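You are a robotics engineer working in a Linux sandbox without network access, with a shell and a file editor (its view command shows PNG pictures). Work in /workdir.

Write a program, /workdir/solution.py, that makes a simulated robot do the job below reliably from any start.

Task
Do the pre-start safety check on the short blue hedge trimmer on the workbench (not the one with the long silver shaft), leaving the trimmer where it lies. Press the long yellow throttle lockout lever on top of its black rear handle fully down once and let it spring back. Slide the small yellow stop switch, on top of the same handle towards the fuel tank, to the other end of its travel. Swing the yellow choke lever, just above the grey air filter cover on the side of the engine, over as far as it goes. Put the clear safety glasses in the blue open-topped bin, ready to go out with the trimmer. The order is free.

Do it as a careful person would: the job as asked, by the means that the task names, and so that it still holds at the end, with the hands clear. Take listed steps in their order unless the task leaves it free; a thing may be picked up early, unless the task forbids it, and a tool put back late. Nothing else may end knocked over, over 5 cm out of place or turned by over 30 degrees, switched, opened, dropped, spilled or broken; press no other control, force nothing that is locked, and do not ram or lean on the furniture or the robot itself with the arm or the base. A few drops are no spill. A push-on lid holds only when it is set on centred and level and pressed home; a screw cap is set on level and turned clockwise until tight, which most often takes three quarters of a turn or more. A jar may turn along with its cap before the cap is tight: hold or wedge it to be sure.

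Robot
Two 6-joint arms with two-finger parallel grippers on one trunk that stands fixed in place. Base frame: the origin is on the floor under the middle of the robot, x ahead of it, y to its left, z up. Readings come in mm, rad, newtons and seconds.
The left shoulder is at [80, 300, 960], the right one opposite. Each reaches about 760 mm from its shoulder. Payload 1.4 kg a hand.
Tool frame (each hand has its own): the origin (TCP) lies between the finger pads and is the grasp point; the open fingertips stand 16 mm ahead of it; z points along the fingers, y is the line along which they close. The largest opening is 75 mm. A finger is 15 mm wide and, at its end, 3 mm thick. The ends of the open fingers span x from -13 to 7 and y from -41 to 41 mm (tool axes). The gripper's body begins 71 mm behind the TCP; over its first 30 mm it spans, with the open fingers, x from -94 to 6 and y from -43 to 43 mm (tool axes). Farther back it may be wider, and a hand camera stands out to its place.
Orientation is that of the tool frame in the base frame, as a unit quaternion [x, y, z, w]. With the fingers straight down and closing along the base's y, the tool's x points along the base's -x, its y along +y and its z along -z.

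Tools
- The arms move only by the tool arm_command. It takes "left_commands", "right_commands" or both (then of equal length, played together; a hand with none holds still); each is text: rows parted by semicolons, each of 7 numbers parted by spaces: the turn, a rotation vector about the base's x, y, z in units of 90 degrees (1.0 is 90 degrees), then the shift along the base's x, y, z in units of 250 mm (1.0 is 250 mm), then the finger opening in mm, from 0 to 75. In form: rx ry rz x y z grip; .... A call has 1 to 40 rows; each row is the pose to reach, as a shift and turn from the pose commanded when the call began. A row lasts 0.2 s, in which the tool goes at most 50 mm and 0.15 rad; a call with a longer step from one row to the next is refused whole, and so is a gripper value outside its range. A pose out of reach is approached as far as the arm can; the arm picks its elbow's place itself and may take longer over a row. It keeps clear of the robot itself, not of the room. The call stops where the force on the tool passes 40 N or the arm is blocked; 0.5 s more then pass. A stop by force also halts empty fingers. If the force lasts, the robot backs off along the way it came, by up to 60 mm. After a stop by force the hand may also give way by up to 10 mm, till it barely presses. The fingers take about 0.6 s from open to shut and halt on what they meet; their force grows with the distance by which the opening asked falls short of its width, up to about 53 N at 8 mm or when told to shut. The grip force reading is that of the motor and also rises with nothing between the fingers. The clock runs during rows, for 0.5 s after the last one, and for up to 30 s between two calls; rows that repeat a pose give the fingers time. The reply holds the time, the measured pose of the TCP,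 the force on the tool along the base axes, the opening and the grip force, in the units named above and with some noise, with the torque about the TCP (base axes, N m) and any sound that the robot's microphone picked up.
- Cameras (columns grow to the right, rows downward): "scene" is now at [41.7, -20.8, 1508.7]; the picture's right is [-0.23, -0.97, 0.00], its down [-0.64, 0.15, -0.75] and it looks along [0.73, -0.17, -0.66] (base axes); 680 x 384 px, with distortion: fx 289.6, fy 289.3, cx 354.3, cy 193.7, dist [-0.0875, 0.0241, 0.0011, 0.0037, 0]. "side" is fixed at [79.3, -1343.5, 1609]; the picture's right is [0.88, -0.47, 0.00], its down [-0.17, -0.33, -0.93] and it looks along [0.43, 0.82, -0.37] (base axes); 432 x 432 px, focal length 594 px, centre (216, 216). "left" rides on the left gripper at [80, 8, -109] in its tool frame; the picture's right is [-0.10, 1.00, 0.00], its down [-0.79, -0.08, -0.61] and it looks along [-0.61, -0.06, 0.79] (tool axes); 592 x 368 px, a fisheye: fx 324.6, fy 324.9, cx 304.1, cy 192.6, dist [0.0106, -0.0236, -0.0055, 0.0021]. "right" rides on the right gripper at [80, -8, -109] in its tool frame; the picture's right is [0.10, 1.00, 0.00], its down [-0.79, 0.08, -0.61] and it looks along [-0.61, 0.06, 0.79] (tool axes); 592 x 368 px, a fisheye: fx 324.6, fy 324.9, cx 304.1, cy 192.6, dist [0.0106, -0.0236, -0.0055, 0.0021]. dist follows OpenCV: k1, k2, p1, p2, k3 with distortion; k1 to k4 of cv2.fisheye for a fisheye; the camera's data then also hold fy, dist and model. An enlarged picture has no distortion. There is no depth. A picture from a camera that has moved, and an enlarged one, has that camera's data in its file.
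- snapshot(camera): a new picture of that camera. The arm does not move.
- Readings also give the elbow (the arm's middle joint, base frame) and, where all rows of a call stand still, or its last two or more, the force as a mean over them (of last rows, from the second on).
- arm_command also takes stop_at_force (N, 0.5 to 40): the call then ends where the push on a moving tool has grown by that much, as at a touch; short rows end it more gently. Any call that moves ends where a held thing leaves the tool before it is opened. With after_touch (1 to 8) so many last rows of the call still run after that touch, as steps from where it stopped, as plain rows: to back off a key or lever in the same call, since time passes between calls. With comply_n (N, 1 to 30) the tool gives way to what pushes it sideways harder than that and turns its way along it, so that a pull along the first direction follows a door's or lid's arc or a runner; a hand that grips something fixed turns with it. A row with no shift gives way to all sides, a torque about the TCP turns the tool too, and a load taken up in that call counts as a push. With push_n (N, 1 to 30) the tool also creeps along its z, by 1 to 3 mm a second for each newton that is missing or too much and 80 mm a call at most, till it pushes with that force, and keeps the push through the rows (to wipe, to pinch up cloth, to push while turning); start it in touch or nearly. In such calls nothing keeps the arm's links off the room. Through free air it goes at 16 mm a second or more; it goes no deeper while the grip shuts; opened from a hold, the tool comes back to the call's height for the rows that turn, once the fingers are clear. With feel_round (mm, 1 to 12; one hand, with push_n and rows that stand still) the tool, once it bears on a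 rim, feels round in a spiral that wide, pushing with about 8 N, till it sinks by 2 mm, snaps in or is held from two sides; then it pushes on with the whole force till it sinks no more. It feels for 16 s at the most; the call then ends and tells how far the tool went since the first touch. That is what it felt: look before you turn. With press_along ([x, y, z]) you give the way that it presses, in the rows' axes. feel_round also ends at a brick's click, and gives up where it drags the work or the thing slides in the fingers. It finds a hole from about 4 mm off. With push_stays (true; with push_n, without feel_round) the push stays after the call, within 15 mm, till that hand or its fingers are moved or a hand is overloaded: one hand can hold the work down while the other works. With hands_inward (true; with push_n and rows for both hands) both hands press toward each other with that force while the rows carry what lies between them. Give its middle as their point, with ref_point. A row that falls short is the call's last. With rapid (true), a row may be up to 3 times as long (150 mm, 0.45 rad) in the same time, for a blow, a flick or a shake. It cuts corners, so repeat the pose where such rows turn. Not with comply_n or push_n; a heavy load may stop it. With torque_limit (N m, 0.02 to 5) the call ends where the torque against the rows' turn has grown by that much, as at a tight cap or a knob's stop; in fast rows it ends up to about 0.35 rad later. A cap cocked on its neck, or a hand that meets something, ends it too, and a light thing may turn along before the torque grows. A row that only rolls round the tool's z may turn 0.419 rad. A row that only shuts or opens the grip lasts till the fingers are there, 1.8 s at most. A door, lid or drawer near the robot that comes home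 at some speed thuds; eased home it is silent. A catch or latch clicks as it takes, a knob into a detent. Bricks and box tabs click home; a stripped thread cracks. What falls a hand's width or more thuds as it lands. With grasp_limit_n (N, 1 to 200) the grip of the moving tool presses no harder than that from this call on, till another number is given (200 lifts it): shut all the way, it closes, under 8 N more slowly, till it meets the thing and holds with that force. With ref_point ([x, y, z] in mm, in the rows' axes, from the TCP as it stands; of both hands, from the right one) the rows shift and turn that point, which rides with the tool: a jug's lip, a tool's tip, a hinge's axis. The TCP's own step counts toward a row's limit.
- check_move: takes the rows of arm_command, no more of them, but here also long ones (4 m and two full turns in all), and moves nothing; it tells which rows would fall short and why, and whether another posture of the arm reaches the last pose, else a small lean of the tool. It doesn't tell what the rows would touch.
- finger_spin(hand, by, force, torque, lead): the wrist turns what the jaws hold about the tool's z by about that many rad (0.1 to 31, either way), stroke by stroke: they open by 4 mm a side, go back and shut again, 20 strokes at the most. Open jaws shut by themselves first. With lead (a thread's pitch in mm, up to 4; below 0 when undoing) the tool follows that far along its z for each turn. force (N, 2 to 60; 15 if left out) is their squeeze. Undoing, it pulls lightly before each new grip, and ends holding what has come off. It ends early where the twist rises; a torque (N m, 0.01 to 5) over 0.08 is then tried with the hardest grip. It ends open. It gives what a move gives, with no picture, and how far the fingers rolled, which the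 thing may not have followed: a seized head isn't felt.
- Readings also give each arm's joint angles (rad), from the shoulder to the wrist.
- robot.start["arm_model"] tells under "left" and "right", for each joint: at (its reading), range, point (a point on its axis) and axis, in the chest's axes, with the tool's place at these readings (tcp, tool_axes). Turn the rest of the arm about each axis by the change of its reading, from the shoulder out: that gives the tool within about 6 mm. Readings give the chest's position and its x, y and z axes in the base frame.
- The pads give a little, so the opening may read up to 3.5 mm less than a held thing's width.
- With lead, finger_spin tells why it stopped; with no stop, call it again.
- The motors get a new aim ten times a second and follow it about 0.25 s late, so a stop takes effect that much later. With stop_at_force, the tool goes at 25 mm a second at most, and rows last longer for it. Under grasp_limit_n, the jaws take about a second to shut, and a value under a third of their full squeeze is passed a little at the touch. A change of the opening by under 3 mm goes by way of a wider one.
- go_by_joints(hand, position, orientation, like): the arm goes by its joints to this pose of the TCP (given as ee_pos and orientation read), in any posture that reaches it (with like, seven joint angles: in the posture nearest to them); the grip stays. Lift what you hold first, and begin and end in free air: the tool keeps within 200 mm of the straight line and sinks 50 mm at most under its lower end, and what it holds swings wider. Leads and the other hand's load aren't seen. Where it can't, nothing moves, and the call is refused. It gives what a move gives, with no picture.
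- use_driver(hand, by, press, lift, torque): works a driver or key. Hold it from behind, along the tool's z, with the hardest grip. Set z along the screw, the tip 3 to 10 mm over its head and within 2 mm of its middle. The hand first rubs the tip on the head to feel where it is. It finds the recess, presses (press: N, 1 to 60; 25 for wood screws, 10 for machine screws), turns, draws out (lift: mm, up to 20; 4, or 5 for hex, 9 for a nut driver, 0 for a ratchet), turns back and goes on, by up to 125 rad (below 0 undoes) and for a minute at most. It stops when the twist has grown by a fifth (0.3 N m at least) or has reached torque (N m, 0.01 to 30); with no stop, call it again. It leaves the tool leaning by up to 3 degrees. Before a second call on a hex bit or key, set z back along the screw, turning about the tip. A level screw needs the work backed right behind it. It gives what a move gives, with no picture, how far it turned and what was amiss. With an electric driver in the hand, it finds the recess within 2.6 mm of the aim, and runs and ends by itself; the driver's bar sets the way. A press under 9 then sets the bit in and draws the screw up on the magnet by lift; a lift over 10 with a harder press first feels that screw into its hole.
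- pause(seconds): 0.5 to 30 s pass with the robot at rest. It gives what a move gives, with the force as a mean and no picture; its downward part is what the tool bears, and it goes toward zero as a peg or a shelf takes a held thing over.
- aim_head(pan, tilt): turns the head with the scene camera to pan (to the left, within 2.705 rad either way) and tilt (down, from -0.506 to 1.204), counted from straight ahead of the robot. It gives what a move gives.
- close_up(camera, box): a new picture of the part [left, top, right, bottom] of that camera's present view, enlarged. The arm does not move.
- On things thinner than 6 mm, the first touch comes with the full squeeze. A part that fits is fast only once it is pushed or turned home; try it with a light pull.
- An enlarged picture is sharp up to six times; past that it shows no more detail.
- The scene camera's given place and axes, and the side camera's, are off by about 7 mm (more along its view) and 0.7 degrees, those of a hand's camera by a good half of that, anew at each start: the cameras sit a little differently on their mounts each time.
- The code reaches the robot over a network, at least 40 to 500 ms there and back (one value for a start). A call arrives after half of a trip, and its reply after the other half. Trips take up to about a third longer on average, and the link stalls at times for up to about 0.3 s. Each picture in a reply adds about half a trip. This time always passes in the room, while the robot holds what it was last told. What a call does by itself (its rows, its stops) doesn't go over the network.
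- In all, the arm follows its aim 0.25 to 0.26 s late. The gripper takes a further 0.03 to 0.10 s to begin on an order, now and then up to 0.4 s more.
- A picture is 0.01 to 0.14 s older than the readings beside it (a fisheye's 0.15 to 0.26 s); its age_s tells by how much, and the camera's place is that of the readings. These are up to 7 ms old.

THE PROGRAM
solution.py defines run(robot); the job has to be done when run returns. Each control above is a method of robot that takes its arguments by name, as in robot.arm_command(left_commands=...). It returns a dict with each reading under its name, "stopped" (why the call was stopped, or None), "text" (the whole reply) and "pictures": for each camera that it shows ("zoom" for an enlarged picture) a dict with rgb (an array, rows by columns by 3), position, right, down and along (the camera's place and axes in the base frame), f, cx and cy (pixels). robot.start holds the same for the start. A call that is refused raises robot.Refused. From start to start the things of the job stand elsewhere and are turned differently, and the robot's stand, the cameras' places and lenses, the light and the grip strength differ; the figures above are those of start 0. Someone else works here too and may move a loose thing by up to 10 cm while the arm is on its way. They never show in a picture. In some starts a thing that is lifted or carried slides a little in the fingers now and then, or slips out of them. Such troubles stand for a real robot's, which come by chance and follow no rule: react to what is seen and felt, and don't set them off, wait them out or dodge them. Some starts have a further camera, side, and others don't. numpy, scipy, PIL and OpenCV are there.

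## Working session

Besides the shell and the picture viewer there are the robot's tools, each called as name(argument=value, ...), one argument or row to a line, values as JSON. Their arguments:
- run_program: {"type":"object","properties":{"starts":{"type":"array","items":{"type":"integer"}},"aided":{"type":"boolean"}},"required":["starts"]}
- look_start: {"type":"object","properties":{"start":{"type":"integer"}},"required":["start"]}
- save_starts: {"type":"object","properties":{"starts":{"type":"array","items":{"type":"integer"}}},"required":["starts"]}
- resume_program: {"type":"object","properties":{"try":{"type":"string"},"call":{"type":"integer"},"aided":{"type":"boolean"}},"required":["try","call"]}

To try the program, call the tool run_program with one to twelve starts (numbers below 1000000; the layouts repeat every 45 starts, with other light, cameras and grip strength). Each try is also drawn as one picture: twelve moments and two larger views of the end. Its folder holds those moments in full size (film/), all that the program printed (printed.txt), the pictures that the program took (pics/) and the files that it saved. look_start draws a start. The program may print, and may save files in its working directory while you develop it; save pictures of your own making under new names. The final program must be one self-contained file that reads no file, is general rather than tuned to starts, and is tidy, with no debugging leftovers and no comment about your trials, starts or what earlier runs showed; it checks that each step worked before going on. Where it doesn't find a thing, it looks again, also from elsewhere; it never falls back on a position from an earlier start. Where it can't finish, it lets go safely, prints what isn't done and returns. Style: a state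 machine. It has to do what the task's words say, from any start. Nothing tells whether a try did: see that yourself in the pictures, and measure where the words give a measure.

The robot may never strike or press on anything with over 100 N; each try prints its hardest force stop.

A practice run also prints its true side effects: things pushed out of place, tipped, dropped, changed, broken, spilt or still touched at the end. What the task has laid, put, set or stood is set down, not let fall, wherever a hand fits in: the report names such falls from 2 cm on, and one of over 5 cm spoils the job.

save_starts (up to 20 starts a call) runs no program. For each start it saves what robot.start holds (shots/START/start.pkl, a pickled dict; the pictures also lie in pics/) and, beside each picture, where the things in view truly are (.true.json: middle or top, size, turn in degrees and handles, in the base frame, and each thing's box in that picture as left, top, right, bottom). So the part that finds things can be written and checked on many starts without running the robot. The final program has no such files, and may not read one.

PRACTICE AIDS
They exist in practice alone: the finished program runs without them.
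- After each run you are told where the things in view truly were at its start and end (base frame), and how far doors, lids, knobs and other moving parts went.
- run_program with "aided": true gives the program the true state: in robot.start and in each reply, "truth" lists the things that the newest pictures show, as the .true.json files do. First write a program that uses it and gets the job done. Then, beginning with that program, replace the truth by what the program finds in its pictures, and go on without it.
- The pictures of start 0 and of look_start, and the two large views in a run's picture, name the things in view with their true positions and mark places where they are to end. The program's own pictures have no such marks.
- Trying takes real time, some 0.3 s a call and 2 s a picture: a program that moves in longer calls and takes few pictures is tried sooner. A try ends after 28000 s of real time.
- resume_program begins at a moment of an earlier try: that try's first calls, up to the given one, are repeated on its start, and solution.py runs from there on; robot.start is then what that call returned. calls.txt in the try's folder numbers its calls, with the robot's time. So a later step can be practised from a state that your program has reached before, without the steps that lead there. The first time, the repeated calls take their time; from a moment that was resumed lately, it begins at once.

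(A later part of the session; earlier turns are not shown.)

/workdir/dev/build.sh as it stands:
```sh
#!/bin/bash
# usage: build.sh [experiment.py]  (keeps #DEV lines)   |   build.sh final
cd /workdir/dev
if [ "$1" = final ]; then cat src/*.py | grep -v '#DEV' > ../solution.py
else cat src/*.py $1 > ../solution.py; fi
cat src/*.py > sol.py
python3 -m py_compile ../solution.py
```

run_program(
  starts=[593,594,595,596,597,598,599,601,602,604,605,606],
)

```text
start 593: the program ran to its end; ended at 254 s after 120 calls; force stops 0; side effects: none; picture: runs/069_start593/film.png
truly, at the start (base frame, mm): short hedge trimmer throttle lockout lever middle [590.0, 305.0, 1046.0], turned to -0.0 degrees (shut 0.0, open 9.0); short hedge trimmer stop switch middle [590.0, 246.0, 1065.0], slid to -0.0 (shut 0.0, open 11.0); short hedge trimmer choke lever middle [528.0, 34.0, 1065.0], turned to 0.0 degrees (shut 0.0, open 45.0); safety glasses middle [412.0, -128.0, 941.0], turned 61.0 degrees; parts bin middle [621.0, -302.0, 982.0], turned 151.0 degrees; safety glasses left temple middle [383.0, -117.0, 947.0], turned to -0.0 degrees (shut 0.0, open 88.0); safety glasses right temple middle [393.0, -112.0, 947.0], turned to 0.0 degrees (shut 0.0, open 88.0); short hedge trimmer throttle trigger middle [590.0, 267.0, 1012.0], turned to -0.0 degrees (shut 0.0, open 22.0); short hedge trimmer primer bulb middle [532.0, 93.0, 995.0], slid to -0.0 (shut 0.0, open 6.0); short hedge trimmer filter cover knob middle [486.0, 40.0, 1023.0], turned to 0.0 degrees (shut 0.0, open 90.0); short hedge trimmer air filter cover middle [501.0, 40.0, 1024.0], turned to 0.0 degrees (shut 0.0, open 100.0); short hedge trimmer fuel cap middle [590.0, 165.0, 1062.0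], turned -90.0 degrees; short hedge trimmer starter handle middle [545.0, 130.0, 1123.0], slid to -0.0 (shut 0.0, open 450.0); short hedge trimmer spark plug boot middle [555.0, -35.0, 1036.0], turned to -0.0 degrees (shut 0.0, open 38.0); short hedge trimmer middle [592.0, 121.0, 1024.0], turned -90.0 degrees
truly, at the end (base frame, mm): short hedge trimmer throttle lockout lever middle [590.0, 305.0, 1046.0], turned to -0.0 degrees (shut 0.0, open 9.0); short hedge trimmer stop switch middle [590.0, 235.0, 1067.0], slid to 11.0 (shut 0.0, open 11.0); short hedge trimmer choke lever middle [520.0, 41.0, 1065.0], turned to 45.0 degrees (shut 0.0, open 45.0); safety glasses middle [620.0, -324.0, 945.0], turned 68.0 degrees; parts bin middle [621.0, -302.0, 982.0], turned 151.0 degrees
truly, parts that move: short hedge trimmer throttle lockout lever turns from 0 (shut) to 9 (open) degrees: -0 at the start, -0 to 9 on the way, -0 at the end; short hedge trimmer stop switch slides from 0 (shut) to 11 (open) mm: -0 at the start, -0 to 11 on the way, 11 at the end; short hedge trimmer choke lever turns from 0 (shut) to 45 (open) degrees: 0 at the start, 0 to 45 on the way, 45 at the end; safety glasses left temple turns from 0 (shut) to 88 (open) degrees: -0 at the start, -0 to 2.4 on the way, -0 at the end; safety glasses right temple turns from 0 (shut) to 88 (open) degrees: 0 at the start, 0 to 0.8 on the way, 0.1 at the end; short hedge trimmer throttle trigger turns from 0 (shut) to 22 (open) degrees: -0 at the start, -0 to -0 on the way, -0 at the end; short hedge trimmer primer bulb slides from 0 (shut) to 6 (open) mm: -0 at the start, -0 to -0 on the way, -0 at the end; short hedge trimmer filter cover knob turns from 0 (shut) to 90 (open) degrees: 0 at the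 start, 0 to 0 on the way, 0 at the end
Trouble: the glasses could not be recognised from the hand.
The whole job is done.

start 594: the program ran to its end; ended at 213 s after 136 calls; force stops 0; side effects: none; picture: runs/069_start594/film.png
truly, at the start (base frame, mm): short hedge trimmer throttle lockout lever middle [690.0, 265.0, 1046.0], turned to -0.0 degrees (shut 0.0, open 9.0); short hedge trimmer stop switch middle [690.0, 206.0, 1065.0], slid to -0.0 (shut 0.0, open 11.0); short hedge trimmer choke lever middle [628.0, -6.0, 1065.0], turned to 0.0 degrees (shut 0.0, open 45.0); safety glasses middle [498.0, -90.0, 941.0], turned 74.0 degrees; parts bin middle [673.0, -403.0, 982.0], turned -71.0 degrees; safety glasses left temple middle [467.0, -86.0, 947.0], turned to -0.0 degrees (shut 0.0, open 88.0); safety glasses right temple middle [476.0, -79.0, 947.0], turned to 0.0 degrees (shut 0.0, open 88.0); short hedge trimmer throttle trigger middle [690.0, 227.0, 1012.0], turned to -0.0 degrees (shut 0.0, open 22.0); short hedge trimmer primer bulb middle [632.0, 53.0, 995.0], slid to -0.0 (shut 0.0, open 6.0); short hedge trimmer spark plug boot middle [655.0, -75.0, 1036.0], turned to -0.0 degrees (shut 0.0, open 38.0); short hedge trimmer filter cover knob middle [586.0, 0.0, 1023.0], turned to 0.0 degrees (shut 0.0, open 90.0); short hedge trimmer air filter cover middle [601.0, 0.0, 1024.0], turned to 0.0 degrees (shut 0.0, open 100.0); short hedge trimmer fuel cap middle [690.0, 125.0, 1062.0], turned -90.0 degrees; short hedge trimmer starter handle middle [645.0, 90.0, 1123.0], slid to -0.0 (shut 0.0, open 450.0); short hedge trimmer middle [692.0, 81.0, 1024.0], turned -90.0 degrees
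truly, at the end (base frame, mm): short hedge trimmer throttle lockout lever middle [690.0, 265.0, 1046.0], turned to -0.0 degrees (shut 0.0, open 9.0); short hedge trimmer stop switch middle [690.0, 195.0, 1067.0], slid to 11.0 (shut 0.0, open 11.0); short hedge trimmer choke lever middle [620.0, 1.0, 1065.0], turned to 45.0 degrees (shut 0.0, open 45.0); safety glasses middle [672.0, -405.0, 945.0], turned 37.0 degrees; parts bin middle [673.0, -403.0, 982.0], turned -71.0 degrees
truly, parts that move: short hedge trimmer throttle lockout lever turns from 0 (shut) to 9 (open) degrees: -0 at the start, -0 to 9 on the way, -0 at the end; short hedge trimmer stop switch slides from 0 (shut) to 11 (open) mm: -0 at the start, -0 to 11 on the way, 11 at the end; short hedge trimmer choke lever turns from 0 (shut) to 45 (open) degrees: 0 at the start, 0 to 45 on the way, 45 at the end; safety glasses left temple turns from 0 (shut) to 88 (open) degrees: -0 at the start, -0 to 1.1 on the way, 0.7 at the end; safety glasses right temple turns from 0 (shut) to 88 (open) degrees: 0 at the start, 0 to 0.4 on the way, -0 at the end; short hedge trimmer throttle trigger turns from 0 (shut) to 22 (open) degrees: -0 at the start, -0 to -0 on the way, -0 at the end; short hedge trimmer primer bulb slides from 0 (shut) to 6 (open) mm: -0 at the start, -0 to -0 on the way, -0 at the end; short hedge trimmer spark plug boot turns from 0 (shut) to 38 (open) degrees: -0 at the start, -0 to -0 on the way, -0 at the end
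Trouble: the glasses could not be recognised from the hand.
The whole job is done.

start 595: the program ran to its end; ended at 168 s after 111 calls; force stops 0; side effects: none; picture: runs/069_start595/film.png
truly, at the start (base frame, mm): short hedge trimmer throttle lockout lever middle [690.0, 285.0, 1046.0], turned to -0.0 degrees (shut 0.0, open 9.0); short hedge trimmer stop switch middle [690.0, 226.0, 1065.0], slid to -0.0 (shut 0.0, open 11.0); short hedge trimmer choke lever middle [628.0, 14.0, 1065.0], turned to 0.0 degrees (shut 0.0, open 45.0); safety glasses middle [567.0, -247.0, 941.0], turned -171.0 degrees; parts bin middle [699.0, -420.0, 982.0], turned -110.0 degrees; safety glasses right temple middle [567.0, -271.0, 947.0], turned to -0.0 degrees (shut 0.0, open 88.0); safety glasses left temple middle [576.0, -277.0, 947.0], turned to -0.0 degrees (shut 0.0, open 88.0); short hedge trimmer throttle trigger middle [690.0, 247.0, 1012.0], turned to -0.0 degrees (shut 0.0, open 22.0); short hedge trimmer primer bulb middle [632.0, 73.0, 995.0], slid to -0.0 (shut 0.0, open 6.0); short hedge trimmer filter cover knob middle [586.0, 20.0, 1023.0], turned to 0.0 degrees (shut 0.0, open 90.0); short hedge trimmer air filter cover middle [601.0, 20.0, 1024.0], turned to 0.0 degrees (shut 0.0, open 100.0); short hedge trimmer fuel cap middle [690.0, 145.0, 1062.0], turned -90.0 degrees; short hedge trimmer spark plug boot middle [655.0, -55.0, 1036.0], turned to -0.0 degrees (shut 0.0, open 38.0); short hedge trimmer starter handle middle [645.0, 110.0, 1123.0], slid to -0.0 (shut 0.0, open 450.0); short hedge trimmer middle [692.0, 101.0, 1024.0], turned -90.0 degrees
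truly, at the end (base frame, mm): short hedge trimmer throttle lockout lever middle [690.0, 285.0, 1046.0], turned to -0.0 degrees (shut 0.0, open 9.0); short hedge trimmer stop switch middle [690.0, 215.0, 1067.0], slid to 11.0 (shut 0.0, open 11.0); short hedge trimmer choke lever middle [620.0, 21.0, 1065.0], turned to 45.0 degrees (shut 0.0, open 45.0); safety glasses middle [677.0, -408.0, 945.0], turned 167.0 degrees; parts bin middle [699.0, -420.0, 982.0], turned -110.0 degrees
truly, parts that move: short hedge trimmer throttle lockout lever turns from 0 (shut) to 9 (open) degrees: -0 at the start, -0 to 9 on the way, -0 at the end; short hedge trimmer stop switch slides from 0 (shut) to 11 (open) mm: -0 at the start, -0 to 11 on the way, 11 at the end; short hedge trimmer choke lever turns from 0 (shut) to 45 (open) degrees: 0 at the start, 0 to 45 on the way, 45 at the end; safety glasses right temple turns from 0 (shut) to 88 (open) degrees: -0 at the start, -0 to 0.1 on the way, -0 at the end; safety glasses left temple turns from 0 (shut) to 88 (open) degrees: -0 at the start, -0 to 0.2 on the way, 0 at the end; short hedge trimmer throttle trigger turns from 0 (shut) to 22 (open) degrees: -0 at the start, -0 to -0 on the way, -0 at the end; short hedge trimmer primer bulb slides from 0 (shut) to 6 (open) mm: -0 at the start, -0 to -0 on the way, -0 at the end; short hedge trimmer filter cover knob turns from 0 (shut) to 90 (open) degrees: 0 at the start, 0 to 0 on the way, 0 at the end
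The whole job is done.

start 596: the program ran to its end; ended at 248 s after 159 calls; force stops 0; side effects: none; picture: runs/069_start596/film.png
truly, at the start (base frame, mm): short hedge trimmer throttle lockout lever middle [590.0, 262.0, 1046.0], turned to -0.0 degrees (shut 0.0, open 9.0); short hedge trimmer stop switch middle [590.0, 203.0, 1065.0], slid to -0.0 (shut 0.0, open 11.0); short hedge trimmer choke lever middle [528.0, -9.0, 1065.0], turned to 0.0 degrees (shut 0.0, open 45.0); safety glasses middle [460.0, -188.0, 941.0], turned -90.0 degrees; parts bin middle [519.0, -402.0, 982.0], turned -92.0 degrees; safety glasses right temple middle [483.0, -192.0, 947.0], turned to -0.0 degrees (shut 0.0, open 88.0); safety glasses left temple middle [490.0, -184.0, 947.0], turned to -0.0 degrees (shut 0.0, open 88.0); short hedge trimmer throttle trigger middle [590.0, 224.0, 1012.0], turned to -0.0 degrees (shut 0.0, open 22.0); short hedge trimmer filter cover knob middle [486.0, -3.0, 1023.0], turned to 0.0 degrees (shut 0.0, open 90.0); short hedge trimmer spark plug boot middle [555.0, -78.0, 1036.0], turned to -0.0 degrees (shut 0.0, open 38.0); short hedge trimmer air filter cover middle [501.0, -3.0, 1024.0], turned to 0.0 degrees (shut 0.0, open 100.0); short hedge trimmer primer bulb middle [532.0, 50.0, 995.0], slid to -0.0 (shut 0.0, open 6.0); short hedge trimmer fuel cap middle [590.0, 122.0, 1062.0], turned -90.0 degrees; short hedge trimmer starter handle middle [545.0, 87.0, 1123.0], slid to -0.0 (shut 0.0, open 450.0); short hedge trimmer middle [592.0, 78.0, 1024.0], turned -90.0 degrees
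truly, at the end (base frame, mm): short hedge trimmer throttle lockout lever middle [589.0, 262.0, 1046.0], turned to -0.0 degrees (shut 0.0, open 9.0); short hedge trimmer stop switch middle [590.0, 192.0, 1067.0], slid to 11.0 (shut 0.0, open 11.0); short hedge trimmer choke lever middle [520.0, -2.0, 1065.0], turned to 45.0 degrees (shut 0.0, open 45.0); safety glasses middle [492.0, -392.0, 945.0], turned -16.0 degrees; parts bin middle [519.0, -402.0, 982.0], turned -92.0 degrees; safety glasses left temple middle [496.0, -361.0, 951.0], turned to -0.0 degrees (shut 0.0, open 88.0); safety glasses right temple middle [503.0, -370.0, 951.0], turned to -0.0 degrees (shut 0.0, open 88.0)
truly, parts that move: short hedge trimmer throttle lockout lever turns from 0 (shut) to 9 (open) degrees: -0 at the start, -0 to 8.9 on the way, -0 at the end; short hedge trimmer stop switch slides from 0 (shut) to 11 (open) mm: -0 at the start, -0 to 11 on the way, 11 at the end; short hedge trimmer choke lever turns from 0 (shut) to 45 (open) degrees: 0 at the start, 0 to 45 on the way, 45 at the end; safety glasses right temple turns from 0 (shut) to 88 (open) degrees: -0 at the start, -0 to 0.1 on the way, -0 at the end; safety glasses left temple turns from 0 (shut) to 88 (open) degrees: -0 at the start, -0 to 0.1 on the way, -0 at the end; short hedge trimmer throttle trigger turns from 0 (shut) to 22 (open) degrees: -0 at the start, -0 to -0 on the way, -0 at the end; short hedge trimmer filter cover knob turns from 0 (shut) to 90 (open) degrees: 0 at the start, 0 to 0 on the way, 0 at the end; short hedge trimmer spark plug boot turns from 0 (shut) to 38 (open) degrees: -0 at the start, -0 to -0 on the way, -0 at the end
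The whole job is done.

start 597: the program ran to its end; ended at 163 s after 103 calls; force stops 0; side effects: none; picture: runs/069_start597/film.png
truly, at the start (base frame, mm): short hedge trimmer throttle lockout lever middle [640.0, 139.0, 1046.0], turned to -0.0 degrees (shut 0.0, open 9.0); short hedge trimmer stop switch middle [640.0, 80.0, 1065.0], slid to -0.0 (shut 0.0, open 11.0); short hedge trimmer choke lever middle [578.0, -132.0, 1065.0], turned to 0.0 degrees (shut 0.0, open 45.0); safety glasses middle [502.0, -357.0, 941.0], turned 174.0 degrees; parts bin middle [548.0, -526.0, 982.0], turned 180.0 degrees; safety glasses right temple middle [495.0, -380.0, 947.0], turned to -0.0 degrees (shut 0.0, open 88.0); safety glasses left temple middle [503.0, -388.0, 947.0], turned to -0.0 degrees (shut 0.0, open 88.0); short hedge trimmer filter cover knob middle [536.0, -126.0, 1023.0], turned to 0.0 degrees (shut 0.0, open 90.0); short hedge trimmer air filter cover middle [551.0, -126.0, 1024.0], turned to 0.0 degrees (shut 0.0, open 100.0); short hedge trimmer spark plug boot middle [605.0, -201.0, 1036.0], turned to -0.0 degrees (shut 0.0, open 38.0); short hedge trimmer primer bulb middle [582.0, -73.0, 995.0], slid to -0.0 (shut 0.0, open 6.0); short hedge trimmer throttle trigger middle [640.0, 101.0, 1012.0], turned to -0.0 degrees (shut 0.0, open 22.0); short hedge trimmer middle [642.0, -45.0, 1024.0], turned -90.0 degrees
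truly, at the end (base frame, mm): short hedge trimmer throttle lockout lever middle [640.0, 139.0, 1046.0], turned to -0.0 degrees (shut 0.0, open 9.0); short hedge trimmer stop switch middle [640.0, 69.0, 1067.0], slid to 11.0 (shut 0.0, open 11.0); short hedge trimmer choke lever middle [570.0, -125.0, 1065.0], turned to 45.0 degrees (shut 0.0, open 45.0); safety glasses middle [550.0, -520.0, 945.0], turned 88.0 degrees; parts bin middle [548.0, -526.0, 982.0], turned 180.0 degrees; safety glasses left temple middle [519.0, -523.0, 951.0], turned to 0.0 degrees (shut 0.0, open 88.0); safety glasses right temple middle [527.0, -515.0, 951.0], turned to -0.0 degrees (shut 0.0, open 88.0)
truly, parts that move: short hedge trimmer throttle lockout lever turns from 0 (shut) to 9 (open) degrees: -0 at the start, -0 to 9 on the way, -0 at the end; short hedge trimmer stop switch slides from 0 (shut) to 11 (open) mm: -0 at the start, -0 to 11 on the way, 11 at the end; short hedge trimmer choke lever turns from 0 (shut) to 45 (open) degrees: 0 at the start, 0 to 45 on the way, 45 at the end; safety glasses right temple turns from 0 (shut) to 88 (open) degrees: -0 at the start, -0 to 0.7 on the way, -0 at the end; safety glasses left temple turns from 0 (shut) to 88 (open) degrees: -0 at the start, -0 to 0.1 on the way, 0 at the end; short hedge trimmer filter cover knob turns from 0 (shut) to 90 (open) degrees: 0 at the start, 0 to 0 on the way, 0 at the end; short hedge trimmer air filter cover turns from 0 (shut) to 100 (open) degrees: 0 at the start, 0 to 0 on the way, 0 at the end; short hedge trimmer spark plug boot turns from 0 (shut) to 38 (open) degrees: -0 at the start, -0 to -0 on the way, -0 at the end
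The whole job is done.

start 598: the program ran to its end; ended at 269 s after 152 calls; force stops 0; side effects: none; picture: runs/069_start598/film.png
truly, at the start (base frame, mm): short hedge trimmer throttle lockout lever middle [690.0, 293.0, 1046.0], turned to -0.0 degrees (shut 0.0, open 9.0); short hedge trimmer stop switch middle [690.0, 234.0, 1065.0], slid to -0.0 (shut 0.0, open 11.0); short hedge trimmer choke lever middle [628.0, 22.0, 1065.0], turned to 0.0 degrees (shut 0.0, open 45.0); safety glasses middle [561.0, -157.0, 941.0], turned -90.0 degrees; parts bin middle [598.0, -358.0, 982.0], turned 114.0 degrees; safety glasses right temple middle [585.0, -161.0, 947.0], turned to -0.0 degrees (shut 0.0, open 88.0); short hedge trimmer throttle trigger middle [690.0, 255.0, 1012.0], turned to -0.0 degrees (shut 0.0, open 22.0); safety glasses left temple middle [592.0, -152.0, 947.0], turned to -0.0 degrees (shut 0.0, open 88.0); short hedge trimmer primer bulb middle [632.0, 81.0, 995.0], slid to -0.0 (shut 0.0, open 6.0); short hedge trimmer filter cover knob middle [586.0, 28.0, 1023.0], turned to 0.0 degrees (shut 0.0, open 90.0); short hedge trimmer air filter cover middle [601.0, 28.0, 1024.0], turned to 0.0 degrees (shut 0.0, open 100.0); short hedge trimmer fuel cap middle [690.0, 153.0, 1062.0], turned -90.0 degrees; short hedge trimmer starter handle middle [645.0, 118.0, 1123.0], slid to -0.0 (shut 0.0, open 450.0); short hedge trimmer middle [692.0, 109.0, 1024.0], turned -90.0 degrees
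truly, at the end (base frame, mm): short hedge trimmer throttle lockout lever middle [690.0, 293.0, 1046.0], turned to -0.0 degrees (shut 0.0, open 9.0); short hedge trimmer stop switch middle [690.0, 223.0, 1067.0], slid to 11.0 (shut 0.0, open 11.0); short hedge trimmer choke lever middle [620.0, 29.0, 1065.0], turned to 45.0 degrees (shut 0.0, open 45.0); safety glasses middle [611.0, -375.0, 945.0], turned -2.0 degrees; parts bin middle [598.0, -358.0, 982.0], turned 114.0 degrees
truly, parts that move: short hedge trimmer throttle lockout lever turns from 0 (shut) to 9 (open) degrees: -0 at the start, -0 to 8.9 on the way, -0 at the end; short hedge trimmer stop switch slides from 0 (shut) to 11 (open) mm: -0 at the start, -0 to 11 on the way, 11 at the end; short hedge trimmer choke lever turns from 0 (shut) to 45 (open) degrees: 0 at the start, 0 to 45 on the way, 45 at the end; safety glasses right temple turns from 0 (shut) to 88 (open) degrees: -0 at the start, -0 to 0.1 on the way, 0 at the end; short hedge trimmer throttle trigger turns from 0 (shut) to 22 (open) degrees: -0 at the start, -0 to -0 on the way, -0 at the end; safety glasses left temple turns from 0 (shut) to 88 (open) degrees: -0 at the start, -0 to 0.1 on the way, -0 at the end; short hedge trimmer primer bulb slides from 0 (shut) to 6 (open) mm: -0 at the start, -0 to -0 on the way, -0 at the end; short hedge trimmer filter cover knob turns from 0 (shut) to 90 (open) degrees: 0 at the start, 0 to 0 on the way, 0 at the end
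Trouble: the right arm was stopped: stopped in row 6 (right hand): the arm was blocked; the commanded pose is now the measured one.
The whole job is done.

start 599: the program ran to its end; ended at 190 s after 109 calls; force stops 0; side effects: none; picture: runs/069_start599/film.png
truly, at the start (base frame, mm): short hedge trimmer throttle lockout lever middle [590.0, 164.0, 1046.0], turned to -0.0 degrees (shut 0.0, open 9.0); short hedge trimmer stop switch middle [590.0, 105.0, 1065.0], slid to -0.0 (shut 0.0, open 11.0); short hedge trimmer choke lever middle [528.0, -107.0, 1065.0], turned to 0.0 degrees (shut 0.0, open 45.0); safety glasses middle [389.0, -211.0, 941.0], turned -91.0 degrees; parts bin middle [489.0, -496.0, 982.0], turned -113.0 degrees; safety glasses right temple middle [413.0, -216.0, 947.0], turned to 0.0 degrees (shut 0.0, open 88.0); safety glasses left temple middle [420.0, -207.0, 947.0], turned to 0.0 degrees (shut 0.0, open 88.0); short hedge trimmer throttle trigger middle [590.0, 126.0, 1012.0], turned to -0.0 degrees (shut 0.0, open 22.0); short hedge trimmer fuel cap middle [590.0, 24.0, 1062.0], turned -90.0 degrees; short hedge trimmer starter handle middle [545.0, -11.0, 1123.0], slid to -0.0 (shut 0.0, open 450.0); short hedge trimmer primer bulb middle [532.0, -48.0, 995.0], slid to -0.0 (shut 0.0, open 6.0); short hedge trimmer spark plug boot middle [555.0, -176.0, 1036.0], turned to -0.0 degrees (shut 0.0, open 38.0); short hedge trimmer filter cover knob middle [486.0, -101.0, 1023.0], turned to 0.0 degrees (shut 0.0, open 90.0); short hedge trimmer air filter cover middle [501.0, -101.0, 1024.0], turned to 0.0 degrees (shut 0.0, open 100.0)
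truly, at the end (base frame, mm): short hedge trimmer throttle lockout lever middle [590.0, 164.0, 1046.0], turned to -0.0 degrees (shut 0.0, open 9.0); short hedge trimmer stop switch middle [590.0, 94.0, 1067.0], slid to 11.0 (shut 0.0, open 11.0); short hedge trimmer choke lever middle [520.0, -100.0, 1065.0], turned to 45.0 degrees (shut 0.0, open 45.0); safety glasses middle [458.0, -490.0, 945.0], turned 176.0 degrees; parts bin middle [489.0, -496.0, 982.0], turned -113.0 degrees; safety glasses right temple middle [452.0, -513.0, 951.0], turned to -0.0 degrees (shut 0.0, open 88.0); safety glasses left temple middle [460.0, -521.0, 951.0], turned to -0.0 degrees (shut 0.0, open 88.0)
truly, parts that move: short hedge trimmer throttle lockout lever turns from 0 (shut) to 9 (open) degrees: -0 at the start, -0 to 9 on the way, -0 at the end; short hedge trimmer stop switch slides from 0 (shut) to 11 (open) mm: -0 at the start, -0 to 11 on the way, 11 at the end; short hedge trimmer choke lever turns from 0 (shut) to 45 (open) degrees: 0 at the start, 0 to 45 on the way, 45 at the end; safety glasses right temple turns from 0 (shut) to 88 (open) degrees: 0 at the start, 0 to 0 on the way, -0 at the end; safety glasses left temple turns from 0 (shut) to 88 (open) degrees: 0 at the start, 0 to 0.2 on the way, -0 at the end; short hedge trimmer throttle trigger turns from 0 (shut) to 22 (open) degrees: -0 at the start, -0 to -0 on the way, -0 at the end; short hedge trimmer starter handle slides from 0 (shut) to 450 (open) mm: -0 at the start, -0 to -0 on the way, -0 at the end; short hedge trimmer primer bulb slides from 0 (shut) to 6 (open) mm: -0 at the start, -0 to -0 on the way, -0 at the end
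The whole job is done.

start 601: the program ran to its end; ended at 248 s after 123 calls; force stops 0; side effects: none; picture: runs/069_start601/film.png
truly, at the start (base frame, mm): short hedge trimmer throttle lockout lever middle [540.0, 234.0, 1046.0], turned to -0.0 degrees (shut 0.0, open 9.0); short hedge trimmer stop switch middle [540.0, 175.0, 1065.0], slid to -0.0 (shut 0.0, open 11.0); short hedge trimmer choke lever middle [478.0, -37.0, 1065.0], turned to 0.0 degrees (shut 0.0, open 45.0); safety glasses middle [411.0, -216.0, 941.0], turned -90.0 degrees; parts bin middle [533.0, -445.0, 982.0], turned -116.0 degrees; short hedge trimmer throttle trigger middle [540.0, 196.0, 1012.0], turned to -0.0 degrees (shut 0.0, open 22.0); short hedge trimmer fuel cap middle [540.0, 94.0, 1062.0], turned -90.0 degrees; short hedge trimmer starter handle middle [495.0, 59.0, 1123.0], slid to -0.0 (shut 0.0, open 450.0); safety glasses right temple middle [435.0, -220.0, 947.0], turned to -0.0 degrees (shut 0.0, open 88.0); short hedge trimmer primer bulb middle [482.0, 22.0, 995.0], slid to -0.0 (shut 0.0, open 6.0); safety glasses left temple middle [442.0, -211.0, 947.0], turned to -0.0 degrees (shut 0.0, open 88.0); short hedge trimmer filter cover knob middle [436.0, -31.0, 1023.0], turned to 0.0 degrees (shut 0.0, open 90.0); short hedge trimmer air filter cover middle [451.0, -31.0, 1024.0], turned to 0.0 degrees (shut 0.0, open 100.0); short hedge trimmer middle [542.0, 50.0, 1024.0], turned -90.0 degrees; short hedge trimmer spark plug boot middle [505.0, -106.0, 1036.0], turned to -0.0 degrees (shut 0.0, open 38.0)
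truly, at the end (base frame, mm): short hedge trimmer throttle lockout lever middle [540.0, 234.0, 1046.0], turned to -0.0 degrees (shut 0.0, open 9.0); short hedge trimmer stop switch middle [540.0, 164.0, 1067.0], slid to 11.0 (shut 0.0, open 11.0); short hedge trimmer choke lever middle [470.0, -30.0, 1065.0], turned to 45.0 degrees (shut 0.0, open 45.0); safety glasses middle [513.0, -424.0, 945.0], turned -36.0 degrees; parts bin middle [533.0, -445.0, 982.0], turned -116.0 degrees
truly, parts that move: short hedge trimmer throttle lockout lever turns from 0 (shut) to 9 (open) degrees: -0 at the start, -0 to 9 on the way, -0 at the end; short hedge trimmer stop switch slides from 0 (shut) to 11 (open) mm: -0 at the start, -0 to 11 on the way, 11 at the end; short hedge trimmer choke lever turns from 0 (shut) to 45 (open) degrees: 0 at the start, 0 to 45 on the way, 45 at the end; short hedge trimmer throttle trigger turns from 0 (shut) to 22 (open) degrees: -0 at the start, -0 to -0 on the way, -0 at the end; short hedge trimmer starter handle slides from 0 (shut) to 450 (open) mm: -0 at the start, -0 to -0 on the way, -0 at the end; safety glasses right temple turns from 0 (shut) to 88 (open) degrees: -0 at the start, -0 to 0.1 on the way, -0 at the end; short hedge trimmer primer bulb slides from 0 (shut) to 6 (open) mm: -0 at the start, -0 to -0 on the way, -0 at the end; safety glasses left temple turns from 0 (shut) to 88 (open) degrees: -0 at the start, -0 to -0 on the way, -0 at the end
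The whole job is done.

start 602: the program ran to its end; ended at 197 s after 114 calls; force stops 0; side effects: none; picture: runs/069_start602/film.png
truly, at the start (base frame, mm): short hedge trimmer throttle lockout lever middle [590.0, 246.0, 1046.0], turned to -0.0 degrees (shut 0.0, open 9.0); short hedge trimmer stop switch middle [590.0, 187.0, 1065.0], slid to -0.0 (shut 0.0, open 11.0); short hedge trimmer choke lever middle [528.0, -25.0, 1065.0], turned to 0.0 degrees (shut 0.0, open 45.0); safety glasses middle [431.0, -154.0, 941.0], turned 89.0 degrees; parts bin middle [542.0, -413.0, 982.0], turned -99.0 degrees; safety glasses left temple middle [400.0, -158.0, 947.0], turned to -0.0 degrees (shut 0.0, open 88.0); safety glasses right temple middle [407.0, -149.0, 947.0], turned to -0.0 degrees (shut 0.0, open 88.0); short hedge trimmer throttle trigger middle [590.0, 208.0, 1012.0], turned to -0.0 degrees (shut 0.0, open 22.0); short hedge trimmer primer bulb middle [532.0, 34.0, 995.0], slid to -0.0 (shut 0.0, open 6.0); short hedge trimmer fuel cap middle [590.0, 106.0, 1062.0], turned -90.0 degrees; short hedge trimmer filter cover knob middle [486.0, -19.0, 1023.0], turned to 0.0 degrees (shut 0.0, open 90.0); short hedge trimmer air filter cover middle [501.0, -19.0, 1024.0], turned to 0.0 degrees (shut 0.0, open 100.0); short hedge trimmer starter handle middle [545.0, 71.0, 1123.0], slid to -0.0 (shut 0.0, open 450.0); short hedge trimmer spark plug boot middle [555.0, -94.0, 1036.0], turned to -0.0 degrees (shut 0.0, open 38.0); short hedge trimmer middle [592.0, 62.0, 1024.0], turned -90.0 degrees
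truly, at the end (base frame, mm): short hedge trimmer throttle lockout lever middle [590.0, 246.0, 1046.0], turned to -0.0 degrees (shut 0.0, open 9.0); short hedge trimmer stop switch middle [590.0, 176.0, 1067.0], slid to 11.0 (shut 0.0, open 11.0); short hedge trimmer choke lever middle [520.0, -18.0, 1065.0], turned to 45.0 degrees (shut 0.0, open 45.0); safety glasses middle [564.0, -412.0, 945.0], turned 16.0 degrees; parts bin middle [542.0, -413.0, 982.0], turned -99.0 degrees
truly, parts that move: short hedge trimmer throttle lockout lever turns from 0 (shut) to 9 (open) degrees: -0 at the start, -0 to 9 on the way, -0 at the end; short hedge trimmer stop switch slides from 0 (shut) to 11 (open) mm: -0 at the start, -0 to 11 on the way, 11 at the end; short hedge trimmer choke lever turns from 0 (shut) to 45 (open) degrees: 0 at the start, 0 to 45 on the way, 45 at the end; safety glasses left temple turns from 0 (shut) to 88 (open) degrees: -0 at the start, -0 to 0.3 on the way, 0.3 at the end; safety glasses right temple turns from 0 (shut) to 88 (open) degrees: -0 at the start, -0 to 0.1 on the way, -0 at the end; short hedge trimmer throttle trigger turns from 0 (shut) to 22 (open) degrees: -0 at the start, -0 to -0 on the way, -0 at the end; short hedge trimmer primer bulb slides from 0 (shut) to 6 (open) mm: -0 at the start, -0 to -0 on the way, -0 at the end; short hedge trimmer filter cover knob turns from 0 (shut) to 90 (open) degrees: 0 at the start, 0 to 0 on the way, 0 at the end
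The whole job is done.

start 604: the program ran to its end; ended at 190 s after 115 calls; force stops 0; side effects: none; picture: runs/069_start604/film.png
truly, at the start (base frame, mm): short hedge trimmer throttle lockout lever middle [540.0, 270.0, 1046.0], turned to -0.0 degrees (shut 0.0, open 9.0); short hedge trimmer stop switch middle [540.0, 211.0, 1065.0], slid to -0.0 (shut 0.0, open 11.0); short hedge trimmer choke lever middle [478.0, -1.0, 1065.0], turned to 0.0 degrees (shut 0.0, open 45.0); safety glasses middle [384.0, -192.0, 941.0], turned 83.0 degrees; parts bin middle [554.0, -453.0, 982.0], turned 168.0 degrees; short hedge trimmer throttle trigger middle [540.0, 232.0, 1012.0], turned to -0.0 degrees (shut 0.0, open 22.0); short hedge trimmer fuel cap middle [540.0, 130.0, 1062.0], turned -90.0 degrees; short hedge trimmer starter handle middle [495.0, 95.0, 1123.0], slid to -0.0 (shut 0.0, open 450.0); short hedge trimmer primer bulb middle [482.0, 58.0, 995.0], slid to -0.0 (shut 0.0, open 6.0); safety glasses left temple middle [353.0, -193.0, 947.0], turned to -0.0 degrees (shut 0.0, open 88.0); short hedge trimmer filter cover knob middle [436.0, 5.0, 1023.0], turned to 0.0 degrees (shut 0.0, open 90.0); safety glasses right temple middle [361.0, -185.0, 947.0], turned to -0.0 degrees (shut 0.0, open 88.0); short hedge trimmer air filter cover middle [451.0, 5.0, 1024.0], turned to 0.0 degrees (shut 0.0, open 100.0); short hedge trimmer middle [542.0, 86.0, 1024.0], turned -90.0 degrees; short hedge trimmer spark plug boot middle [505.0, -70.0, 1036.0], turned to -0.0 degrees (shut 0.0, open 38.0)
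truly, at the end (base frame, mm): short hedge trimmer throttle lockout lever middle [540.0, 270.0, 1046.0], turned to -0.0 degrees (shut 0.0, open 9.0); short hedge trimmer stop switch middle [540.0, 200.0, 1067.0], slid to 11.0 (shut 0.0, open 11.0); short hedge trimmer choke lever middle [470.0, 6.0, 1065.0], turned to 45.0 degrees (shut 0.0, open 45.0); safety glasses middle [580.0, -426.0, 945.0], turned 41.0 degrees; parts bin middle [554.0, -453.0, 982.0], turned 168.0 degrees
truly, parts that move: short hedge trimmer throttle lockout lever turns from 0 (shut) to 9 (open) degrees: -0 at the start, -0 to 9 on the way, -0 at the end; short hedge trimmer stop switch slides from 0 (shut) to 11 (open) mm: -0 at the start, -0 to 11 on the way, 11 at the end; short hedge trimmer choke lever turns from 0 (shut) to 45 (open) degrees: 0 at the start, 0 to 45 on the way, 45 at the end; short hedge trimmer throttle trigger turns from 0 (shut) to 22 (open) degrees: -0 at the start, -0 to -0 on the way, -0 at the end; short hedge trimmer starter handle slides from 0 (shut) to 450 (open) mm: -0 at the start, -0 to -0 on the way, -0 at the end; short hedge trimmer primer bulb slides from 0 (shut) to 6 (open) mm: -0 at the start, -0 to -0 on the way, -0 at the end; safety glasses left temple turns from 0 (shut) to 88 (open) degrees: -0 at the start, -0 to 0.4 on the way, 0.3 at the end; short hedge trimmer filter cover knob turns from 0 (shut) to 90 (open) degrees: 0 at the start, 0 to 0 on the way, 0 at the end
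The whole job is done.

start 605: the program ran to its end; ended at 218 s after 110 calls; force stops 0; side effects: none; picture: runs/069_start605/film.png
truly, at the start (base frame, mm): short hedge trimmer throttle lockout lever middle [590.0, 177.0, 1046.0], turned to -0.0 degrees (shut 0.0, open 9.0); short hedge trimmer stop switch middle [590.0, 118.0, 1065.0], slid to -0.0 (shut 0.0, open 11.0); short hedge trimmer choke lever middle [528.0, -94.0, 1065.0], turned to 0.0 degrees (shut 0.0, open 45.0); safety glasses middle [418.0, -156.0, 941.0], turned -69.0 degrees; parts bin middle [545.0, -547.0, 982.0], turned 158.0 degrees; safety glasses right temple middle [442.0, -152.0, 947.0], turned to -0.0 degrees (shut 0.0, open 88.0); safety glasses left temple middle [445.0, -142.0, 947.0], turned to -0.0 degrees (shut 0.0, open 88.0); short hedge trimmer filter cover knob middle [486.0, -88.0, 1023.0], turned to 0.0 degrees (shut 0.0, open 90.0); short hedge trimmer air filter cover middle [501.0, -88.0, 1024.0], turned to 0.0 degrees (shut 0.0, open 100.0); short hedge trimmer spark plug boot middle [555.0, -163.0, 1036.0], turned to -0.0 degrees (shut 0.0, open 38.0); short hedge trimmer throttle trigger middle [590.0, 139.0, 1012.0], turned to -0.0 degrees (shut 0.0, open 22.0); short hedge trimmer primer bulb middle [532.0, -35.0, 995.0], slid to -0.0 (shut 0.0, open 6.0); short hedge trimmer middle [592.0, -7.0, 1024.0], turned -90.0 degrees; short hedge trimmer fuel cap middle [590.0, 37.0, 1062.0], turned -90.0 degrees; short hedge trimmer starter handle middle [545.0, 2.0, 1123.0], slid to -0.0 (shut 0.0, open 450.0)
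truly, at the end (base frame, mm): short hedge trimmer throttle lockout lever middle [590.0, 177.0, 1046.0], turned to -0.0 degrees (shut 0.0, open 9.0); short hedge trimmer stop switch middle [590.0, 107.0, 1067.0], slid to 11.0 (shut 0.0, open 11.0); short hedge trimmer choke lever middle [520.0, -87.0, 1065.0], turned to 45.0 degrees (shut 0.0, open 45.0); safety glasses middle [548.0, -507.0, 945.0], turned -140.0 degrees; parts bin middle [545.0, -547.0, 982.0], turned 158.0 degrees
truly, parts that move: short hedge trimmer throttle lockout lever turns from 0 (shut) to 9 (open) degrees: -0 at the start, -0 to 9 on the way, -0 at the end; short hedge trimmer stop switch slides from 0 (shut) to 11 (open) mm: -0 at the start, -0 to 11 on the way, 11 at the end; short hedge trimmer choke lever turns from 0 (shut) to 45 (open) degrees: 0 at the start, 0 to 45 on the way, 45 at the end; safety glasses right temple turns from 0 (shut) to 88 (open) degrees: -0 at the start, -0 to -0 on the way, 0 at the end; safety glasses left temple turns from 0 (shut) to 88 (open) degrees: -0 at the start, -0 to -0 on the way, 0 at the end; short hedge trimmer filter cover knob turns from 0 (shut) to 90 (open) degrees: 0 at the start, 0 to 0 on the way, 0 at the end; short hedge trimmer air filter cover turns from 0 (shut) to 100 (open) degrees: 0 at the start, 0 to 0.5 on the way, 0.5 at the end; short hedge trimmer spark plug boot turns from 0 (shut) to 38 (open) degrees: -0 at the start, -0 to -0 on the way, -0 at the end
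The whole job is done.

start 606: the program ran to its end; ended at 185 s after 112 calls; force stops 0; side effects: none; picture: runs/069_start606/film.png
truly, at the start (base frame, mm): short hedge trimmer throttle lockout lever middle [590.0, 177.0, 1046.0], turned to -0.0 degrees (shut 0.0, open 9.0); short hedge trimmer stop switch middle [590.0, 118.0, 1065.0], slid to -0.0 (shut 0.0, open 11.0); short hedge trimmer choke lever middle [528.0, -94.0, 1065.0], turned to 0.0 degrees (shut 0.0, open 45.0); safety glasses middle [428.0, -244.0, 941.0], turned -92.0 degrees; parts bin middle [480.0, -533.0, 982.0], turned -166.0 degrees; safety glasses right temple middle [452.0, -249.0, 947.0], turned to -0.0 degrees (shut 0.0, open 88.0); safety glasses left temple middle [459.0, -241.0, 947.0], turned to -0.0 degrees (shut 0.0, open 88.0); short hedge trimmer filter cover knob middle [486.0, -88.0, 1023.0], turned to 0.0 degrees (shut 0.0, open 90.0); short hedge trimmer air filter cover middle [501.0, -88.0, 1024.0], turned to 0.0 degrees (shut 0.0, open 100.0); short hedge trimmer spark plug boot middle [555.0, -163.0, 1036.0], turned to -0.0 degrees (shut 0.0, open 38.0); short hedge trimmer throttle trigger middle [590.0, 139.0, 1012.0], turned to -0.0 degrees (shut 0.0, open 22.0); short hedge trimmer primer bulb middle [532.0, -35.0, 995.0], slid to -0.0 (shut 0.0, open 6.0); short hedge trimmer middle [592.0, -7.0, 1024.0], turned -90.0 degrees; short hedge trimmer fuel cap middle [590.0, 37.0, 1062.0], turned -90.0 degrees; short hedge trimmer starter handle middle [545.0, 2.0, 1123.0], slid to -0.0 (shut 0.0, open 450.0)
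truly, at the end (base frame, mm): short hedge trimmer throttle lockout lever middle [590.0, 177.0, 1046.0], turned to -0.0 degrees (shut 0.0, open 9.0); short hedge trimmer stop switch middle [590.0, 107.0, 1067.0], slid to 11.0 (shut 0.0, open 11.0); short hedge trimmer choke lever middle [520.0, -87.0, 1065.0], turned to 45.0 degrees (shut 0.0, open 45.0); safety glasses middle [474.0, -542.0, 945.0], turned 106.0 degrees; parts bin middle [480.0, -533.0, 982.0], turned -166.0 degrees; safety glasses left temple middle [446.0, -554.0, 951.0], turned to 0.1 degrees (shut 0.0, open 88.0); safety glasses right temple middle [450.0, -544.0, 951.0], turned to 0.0 degrees (shut 0.0, open 88.0)
truly, parts that move: short hedge trimmer throttle lockout lever turns from 0 (shut) to 9 (open) degrees: -0 at the start, -0 to 9 on the way, -0 at the end; short hedge trimmer stop switch slides from 0 (shut) to 11 (open) mm: -0 at the start, -0 to 11 on the way, 11 at the end; short hedge trimmer choke lever turns from 0 (shut) to 45 (open) degrees: 0 at the start, 0 to 45 on the way, 45 at the end; safety glasses right temple turns from 0 (shut) to 88 (open) degrees: -0 at the start, -0 to 0.1 on the way, 0 at the end; safety glasses left temple turns from 0 (shut) to 88 (open) degrees: -0 at the start, -0 to 0.1 on the way, 0.1 at the end; short hedge trimmer filter cover knob turns from 0 (shut) to 90 (open) degrees: 0 at the start, 0 to 0 on the way, 0 at the end; short hedge trimmer air filter cover turns from 0 (shut) to 100 (open) degrees: 0 at the start, 0 to 0 on the way, 0 at the end; short hedge trimmer spark plug boot turns from 0 (shut) to 38 (open) degrees: -0 at the start, -0 to -0 on the way, -0 at the end
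The whole job is done.
```

```bash
cd /workdir/runs/069_start598; ls; cat printed.txt; cut -c1-210 calls.txt | sed -n 1,75p
```

```text
calls.txt
film
film.png
pics
printed.txt
solution.py
Trouble: the right arm was stopped: stopped in row 6 (right hand): the arm was blocked; the commanded pose is now the measured one.
The whole job is done.
1 1.8 s arm_command
2 3.7 s arm_command
3 5.1 s arm_command
4 7.0 s arm_command
5 9.9 s arm_command
6 12.8 s arm_command
7 14.1 s aim_head
8 14.2 s snapshot
9 14.8 s close_up
10 15.5 s close_up
11 18.5 s close_up
12 21.4 s close_up
13 23.6 s aim_head
14 23.7 s snapshot
15 28.1 s arm_command
16 28.2 s close_up
17 31.4 s arm_command
18 31.6 s snapshot
19 45.7 s arm_command
20 45.8 s snapshot
21 47.5 s arm_command
22 47.6 s snapshot
23 49.2 s arm_command
24 49.4 s snapshot
25 52.8 s arm_command
26 55.0 s arm_command
27 55.1 s snapshot
28 58.6 s arm_command
29 58.8 s snapshot
30 59.0 s close_up
31 66.4 s arm_command
32 67.6 s arm_command
33 67.8 s snapshot
34 68.4 s close_up
35 72.5 s arm_command
36 74.4 s arm_command
37 80.7 s arm_command
38 81.8 s arm_command
39 83.8 s arm_command
40 85.5 s arm_command
41 87.3 s arm_command
42 90.0 s arm_command
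43 91.0 s arm_command
44 96.2 s arm_command
45 97.5 s aim_head
46 97.6 s snapshot
47 98.2 s close_up
48 99.0 s close_up
49 101.9 s close_up
50 104.6 s close_up
51 106.8 s aim_head
52 106.9 s snapshot
53 112.1 s arm_command
54 112.2 s snapshot
55 129.4 s arm_command
56 129.6 s snapshot
57 131.2 s arm_command
58 132.0 s arm_command
59 132.1 s snapshot
60 133.7 s arm_command
61 134.6 s arm_command
62 134.7 s snapshot
63 137.6 s arm_command
64 139.8 s arm_command
65 139.9 s snapshot
66 144.0 s arm_command
67 144.2 s snapshot
68 144.4 s close_up
69 150.1 s arm_command
70 151.2 s arm_command
71 151.3 s snapshot
72 152.0 s close_up
73 155.7 s arm_command
74 155.8 s snapshot
75 156.5 s close_up
```

View /workdir/runs/069_start598/film.png

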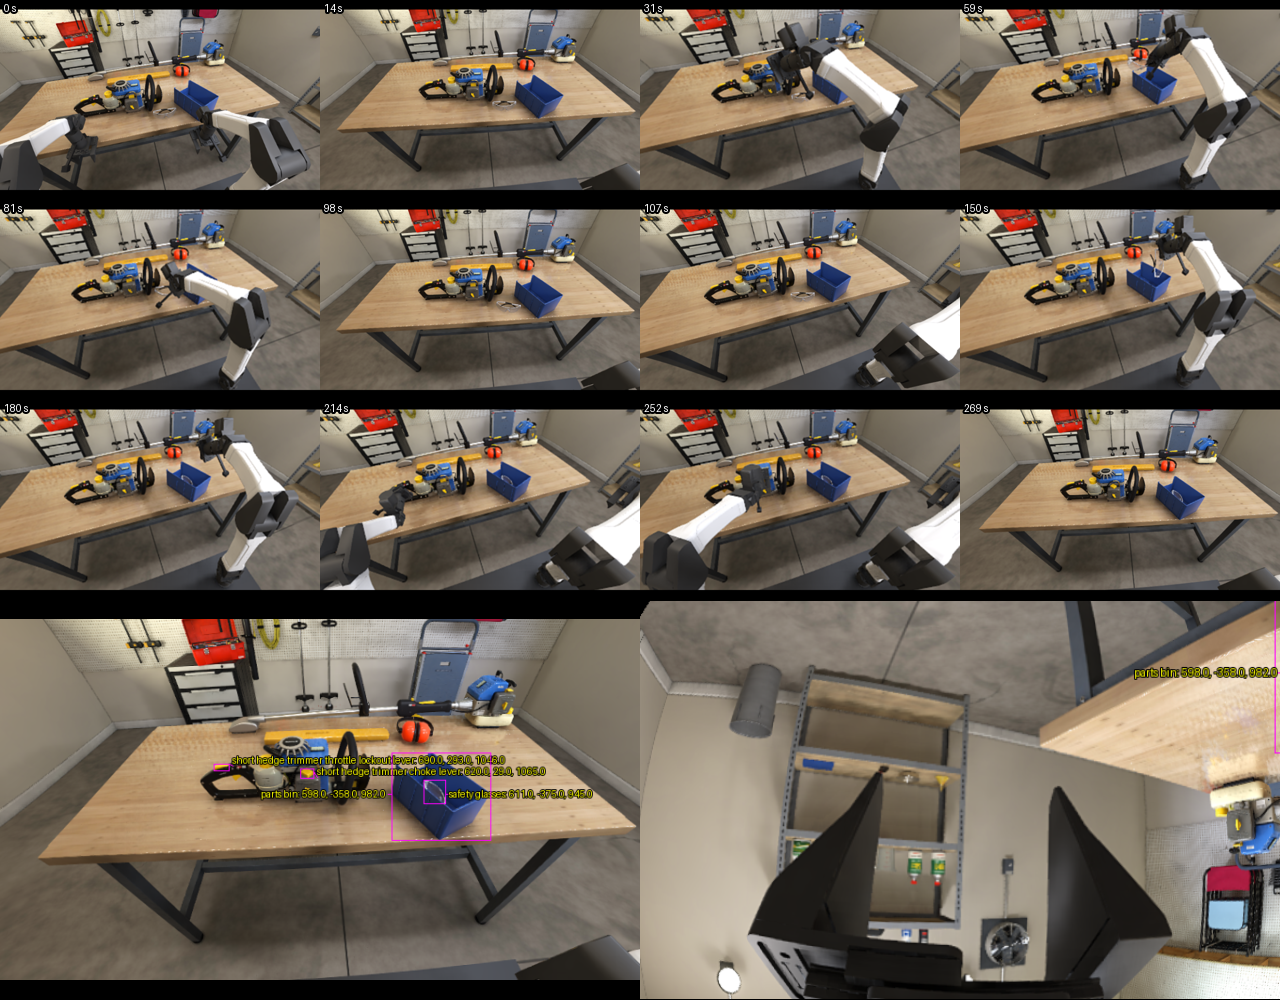

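```bash
cd /workdir/runs/069_start598; ls pics | grep png | tr '\n' ' ' | cut -c1-900; cd /workdir/dev; cat mont.py; ./build.sh
```

```text
000_left.png 000_right.png 000_scene.png 000_side.png 010_scene.png 011_zoom.png 012_zoom.png 013_zoom.png 014_zoom.png 017_scene.png 019_zoom.png 022_right.png 025_right.png 027_right.png 029_right.png 033_right.png 036_right.png 037_zoom.png 041_right.png 042_zoom.png 058_scene.png 059_zoom.png 060_zoom.png 061_zoom.png 062_zoom.png 065_scene.png 067_right.png 070_right.png 073_right.png 076_right.png 080_right.png 082_right.png 083_zoom.png 087_right.png 088_zoom.png 090_right.png 091_zoom.png 094_right.png 095_zoom.png 097_right.png 098_zoom.png 108_right.png 109_zoom.png 113_zoom.png 115_left.png 118_left.png 121_left.png 123_left.png 126_left.png 129_left.png 132_left.png 134_left.png 137_left.png 140_left.png 142_left.png 146_left.png 149_left.png 151_left.png 153_left.png 157_left.png 159_left.png 177_scene.png 178_zoom.png 
import sys,glob
from PIL import Image
# usage: mont.py cols scale files...
cols=int(sys.argv[1]); sc=float(sys.argv[2]); fs=sys.argv[3:]
ims=[Image.open(f).convert('RGB') for f in fs]; w=max(i.width for i in ims); h=max(i.height for i in ims)
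W=Image.new('RGB',(w*cols,h*((len(ims)+cols-1)//cols)))
for i,m in enumerate(ims): W.paste(m,((i%cols)*w,(i//cols)*h))
W=W.resize((int(W.width*sc),int(W.height*sc)),Image.LANCZOS); W.save('/workdir/dev/v.png'); print(W.size)
```

run_program(
  starts=[598],
  aided=true,
)

```text
start 598: the program ran to its end; ended at 183 s after 114 calls; force stops 0; side effects: none; picture: runs/070_start598/film.png
truly, at the start (base frame, mm): short hedge trimmer throttle lockout lever middle [690.0, 293.0, 1046.0], turned to -0.0 degrees (shut 0.0, open 9.0); short hedge trimmer stop switch middle [690.0, 234.0, 1065.0], slid to -0.0 (shut 0.0, open 11.0); short hedge trimmer choke lever middle [628.0, 22.0, 1065.0], turned to 0.0 degrees (shut 0.0, open 45.0); safety glasses middle [561.0, -157.0, 941.0], turned -90.0 degrees; parts bin middle [598.0, -358.0, 982.0], turned 114.0 degrees; safety glasses right temple middle [585.0, -161.0, 947.0], turned to -0.0 degrees (shut 0.0, open 88.0); short hedge trimmer throttle trigger middle [690.0, 255.0, 1012.0], turned to -0.0 degrees (shut 0.0, open 22.0); safety glasses left temple middle [592.0, -152.0, 947.0], turned to -0.0 degrees (shut 0.0, open 88.0); short hedge trimmer primer bulb middle [632.0, 81.0, 995.0], slid to -0.0 (shut 0.0, open 6.0); short hedge trimmer filter cover knob middle [586.0, 28.0, 1023.0], turned to 0.0 degrees (shut 0.0, open 90.0); short hedge trimmer air filter cover middle [601.0, 28.0, 1024.0], turned to 0.0 degrees (shut 0.0, open 100.0); short hedge trimmer fuel cap middle [690.0, 153.0, 1062.0], turned -90.0 degrees; short hedge trimmer starter handle middle [645.0, 118.0, 1123.0], slid to -0.0 (shut 0.0, open 450.0); short hedge trimmer middle [692.0, 109.0, 1024.0],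 turned -90.0 degrees
truly, at the end (base frame, mm): short hedge trimmer throttle lockout lever middle [690.0, 293.0, 1046.0], turned to -0.0 degrees (shut 0.0, open 9.0); short hedge trimmer stop switch middle [690.0, 223.0, 1067.0], slid to 11.0 (shut 0.0, open 11.0); short hedge trimmer choke lever middle [620.0, 29.0, 1065.0], turned to 45.0 degrees (shut 0.0, open 45.0); safety glasses middle [629.0, -328.0, 945.0], turned 27.0 degrees; parts bin middle [598.0, -358.0, 982.0], turned 114.0 degrees
truly, parts that move: short hedge trimmer throttle lockout lever turns from 0 (shut) to 9 (open) degrees: -0 at the start, -0 to 9 on the way, -0 at the end; short hedge trimmer stop switch slides from 0 (shut) to 11 (open) mm: -0 at the start, -0 to 11 on the way, 11 at the end; short hedge trimmer choke lever turns from 0 (shut) to 45 (open) degrees: 0 at the start, 0 to 45 on the way, 45 at the end; safety glasses right temple turns from 0 (shut) to 88 (open) degrees: -0 at the start, -0 to -0 on the way, 0 at the end; short hedge trimmer throttle trigger turns from 0 (shut) to 22 (open) degrees: -0 at the start, -0 to -0 on the way, -0 at the end; safety glasses left temple turns from 0 (shut) to 88 (open) degrees: -0 at the start, -0 to 0.1 on the way, -0 at the end; short hedge trimmer primer bulb slides from 0 (shut) to 6 (open) mm: -0 at the start, -0 to -0 on the way, -0 at the end; short hedge trimmer filter cover knob turns from 0 (shut) to 90 (open) degrees: 0 at the start, 0 to 0 on the way, 0 at the end
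The whole job is done.
```

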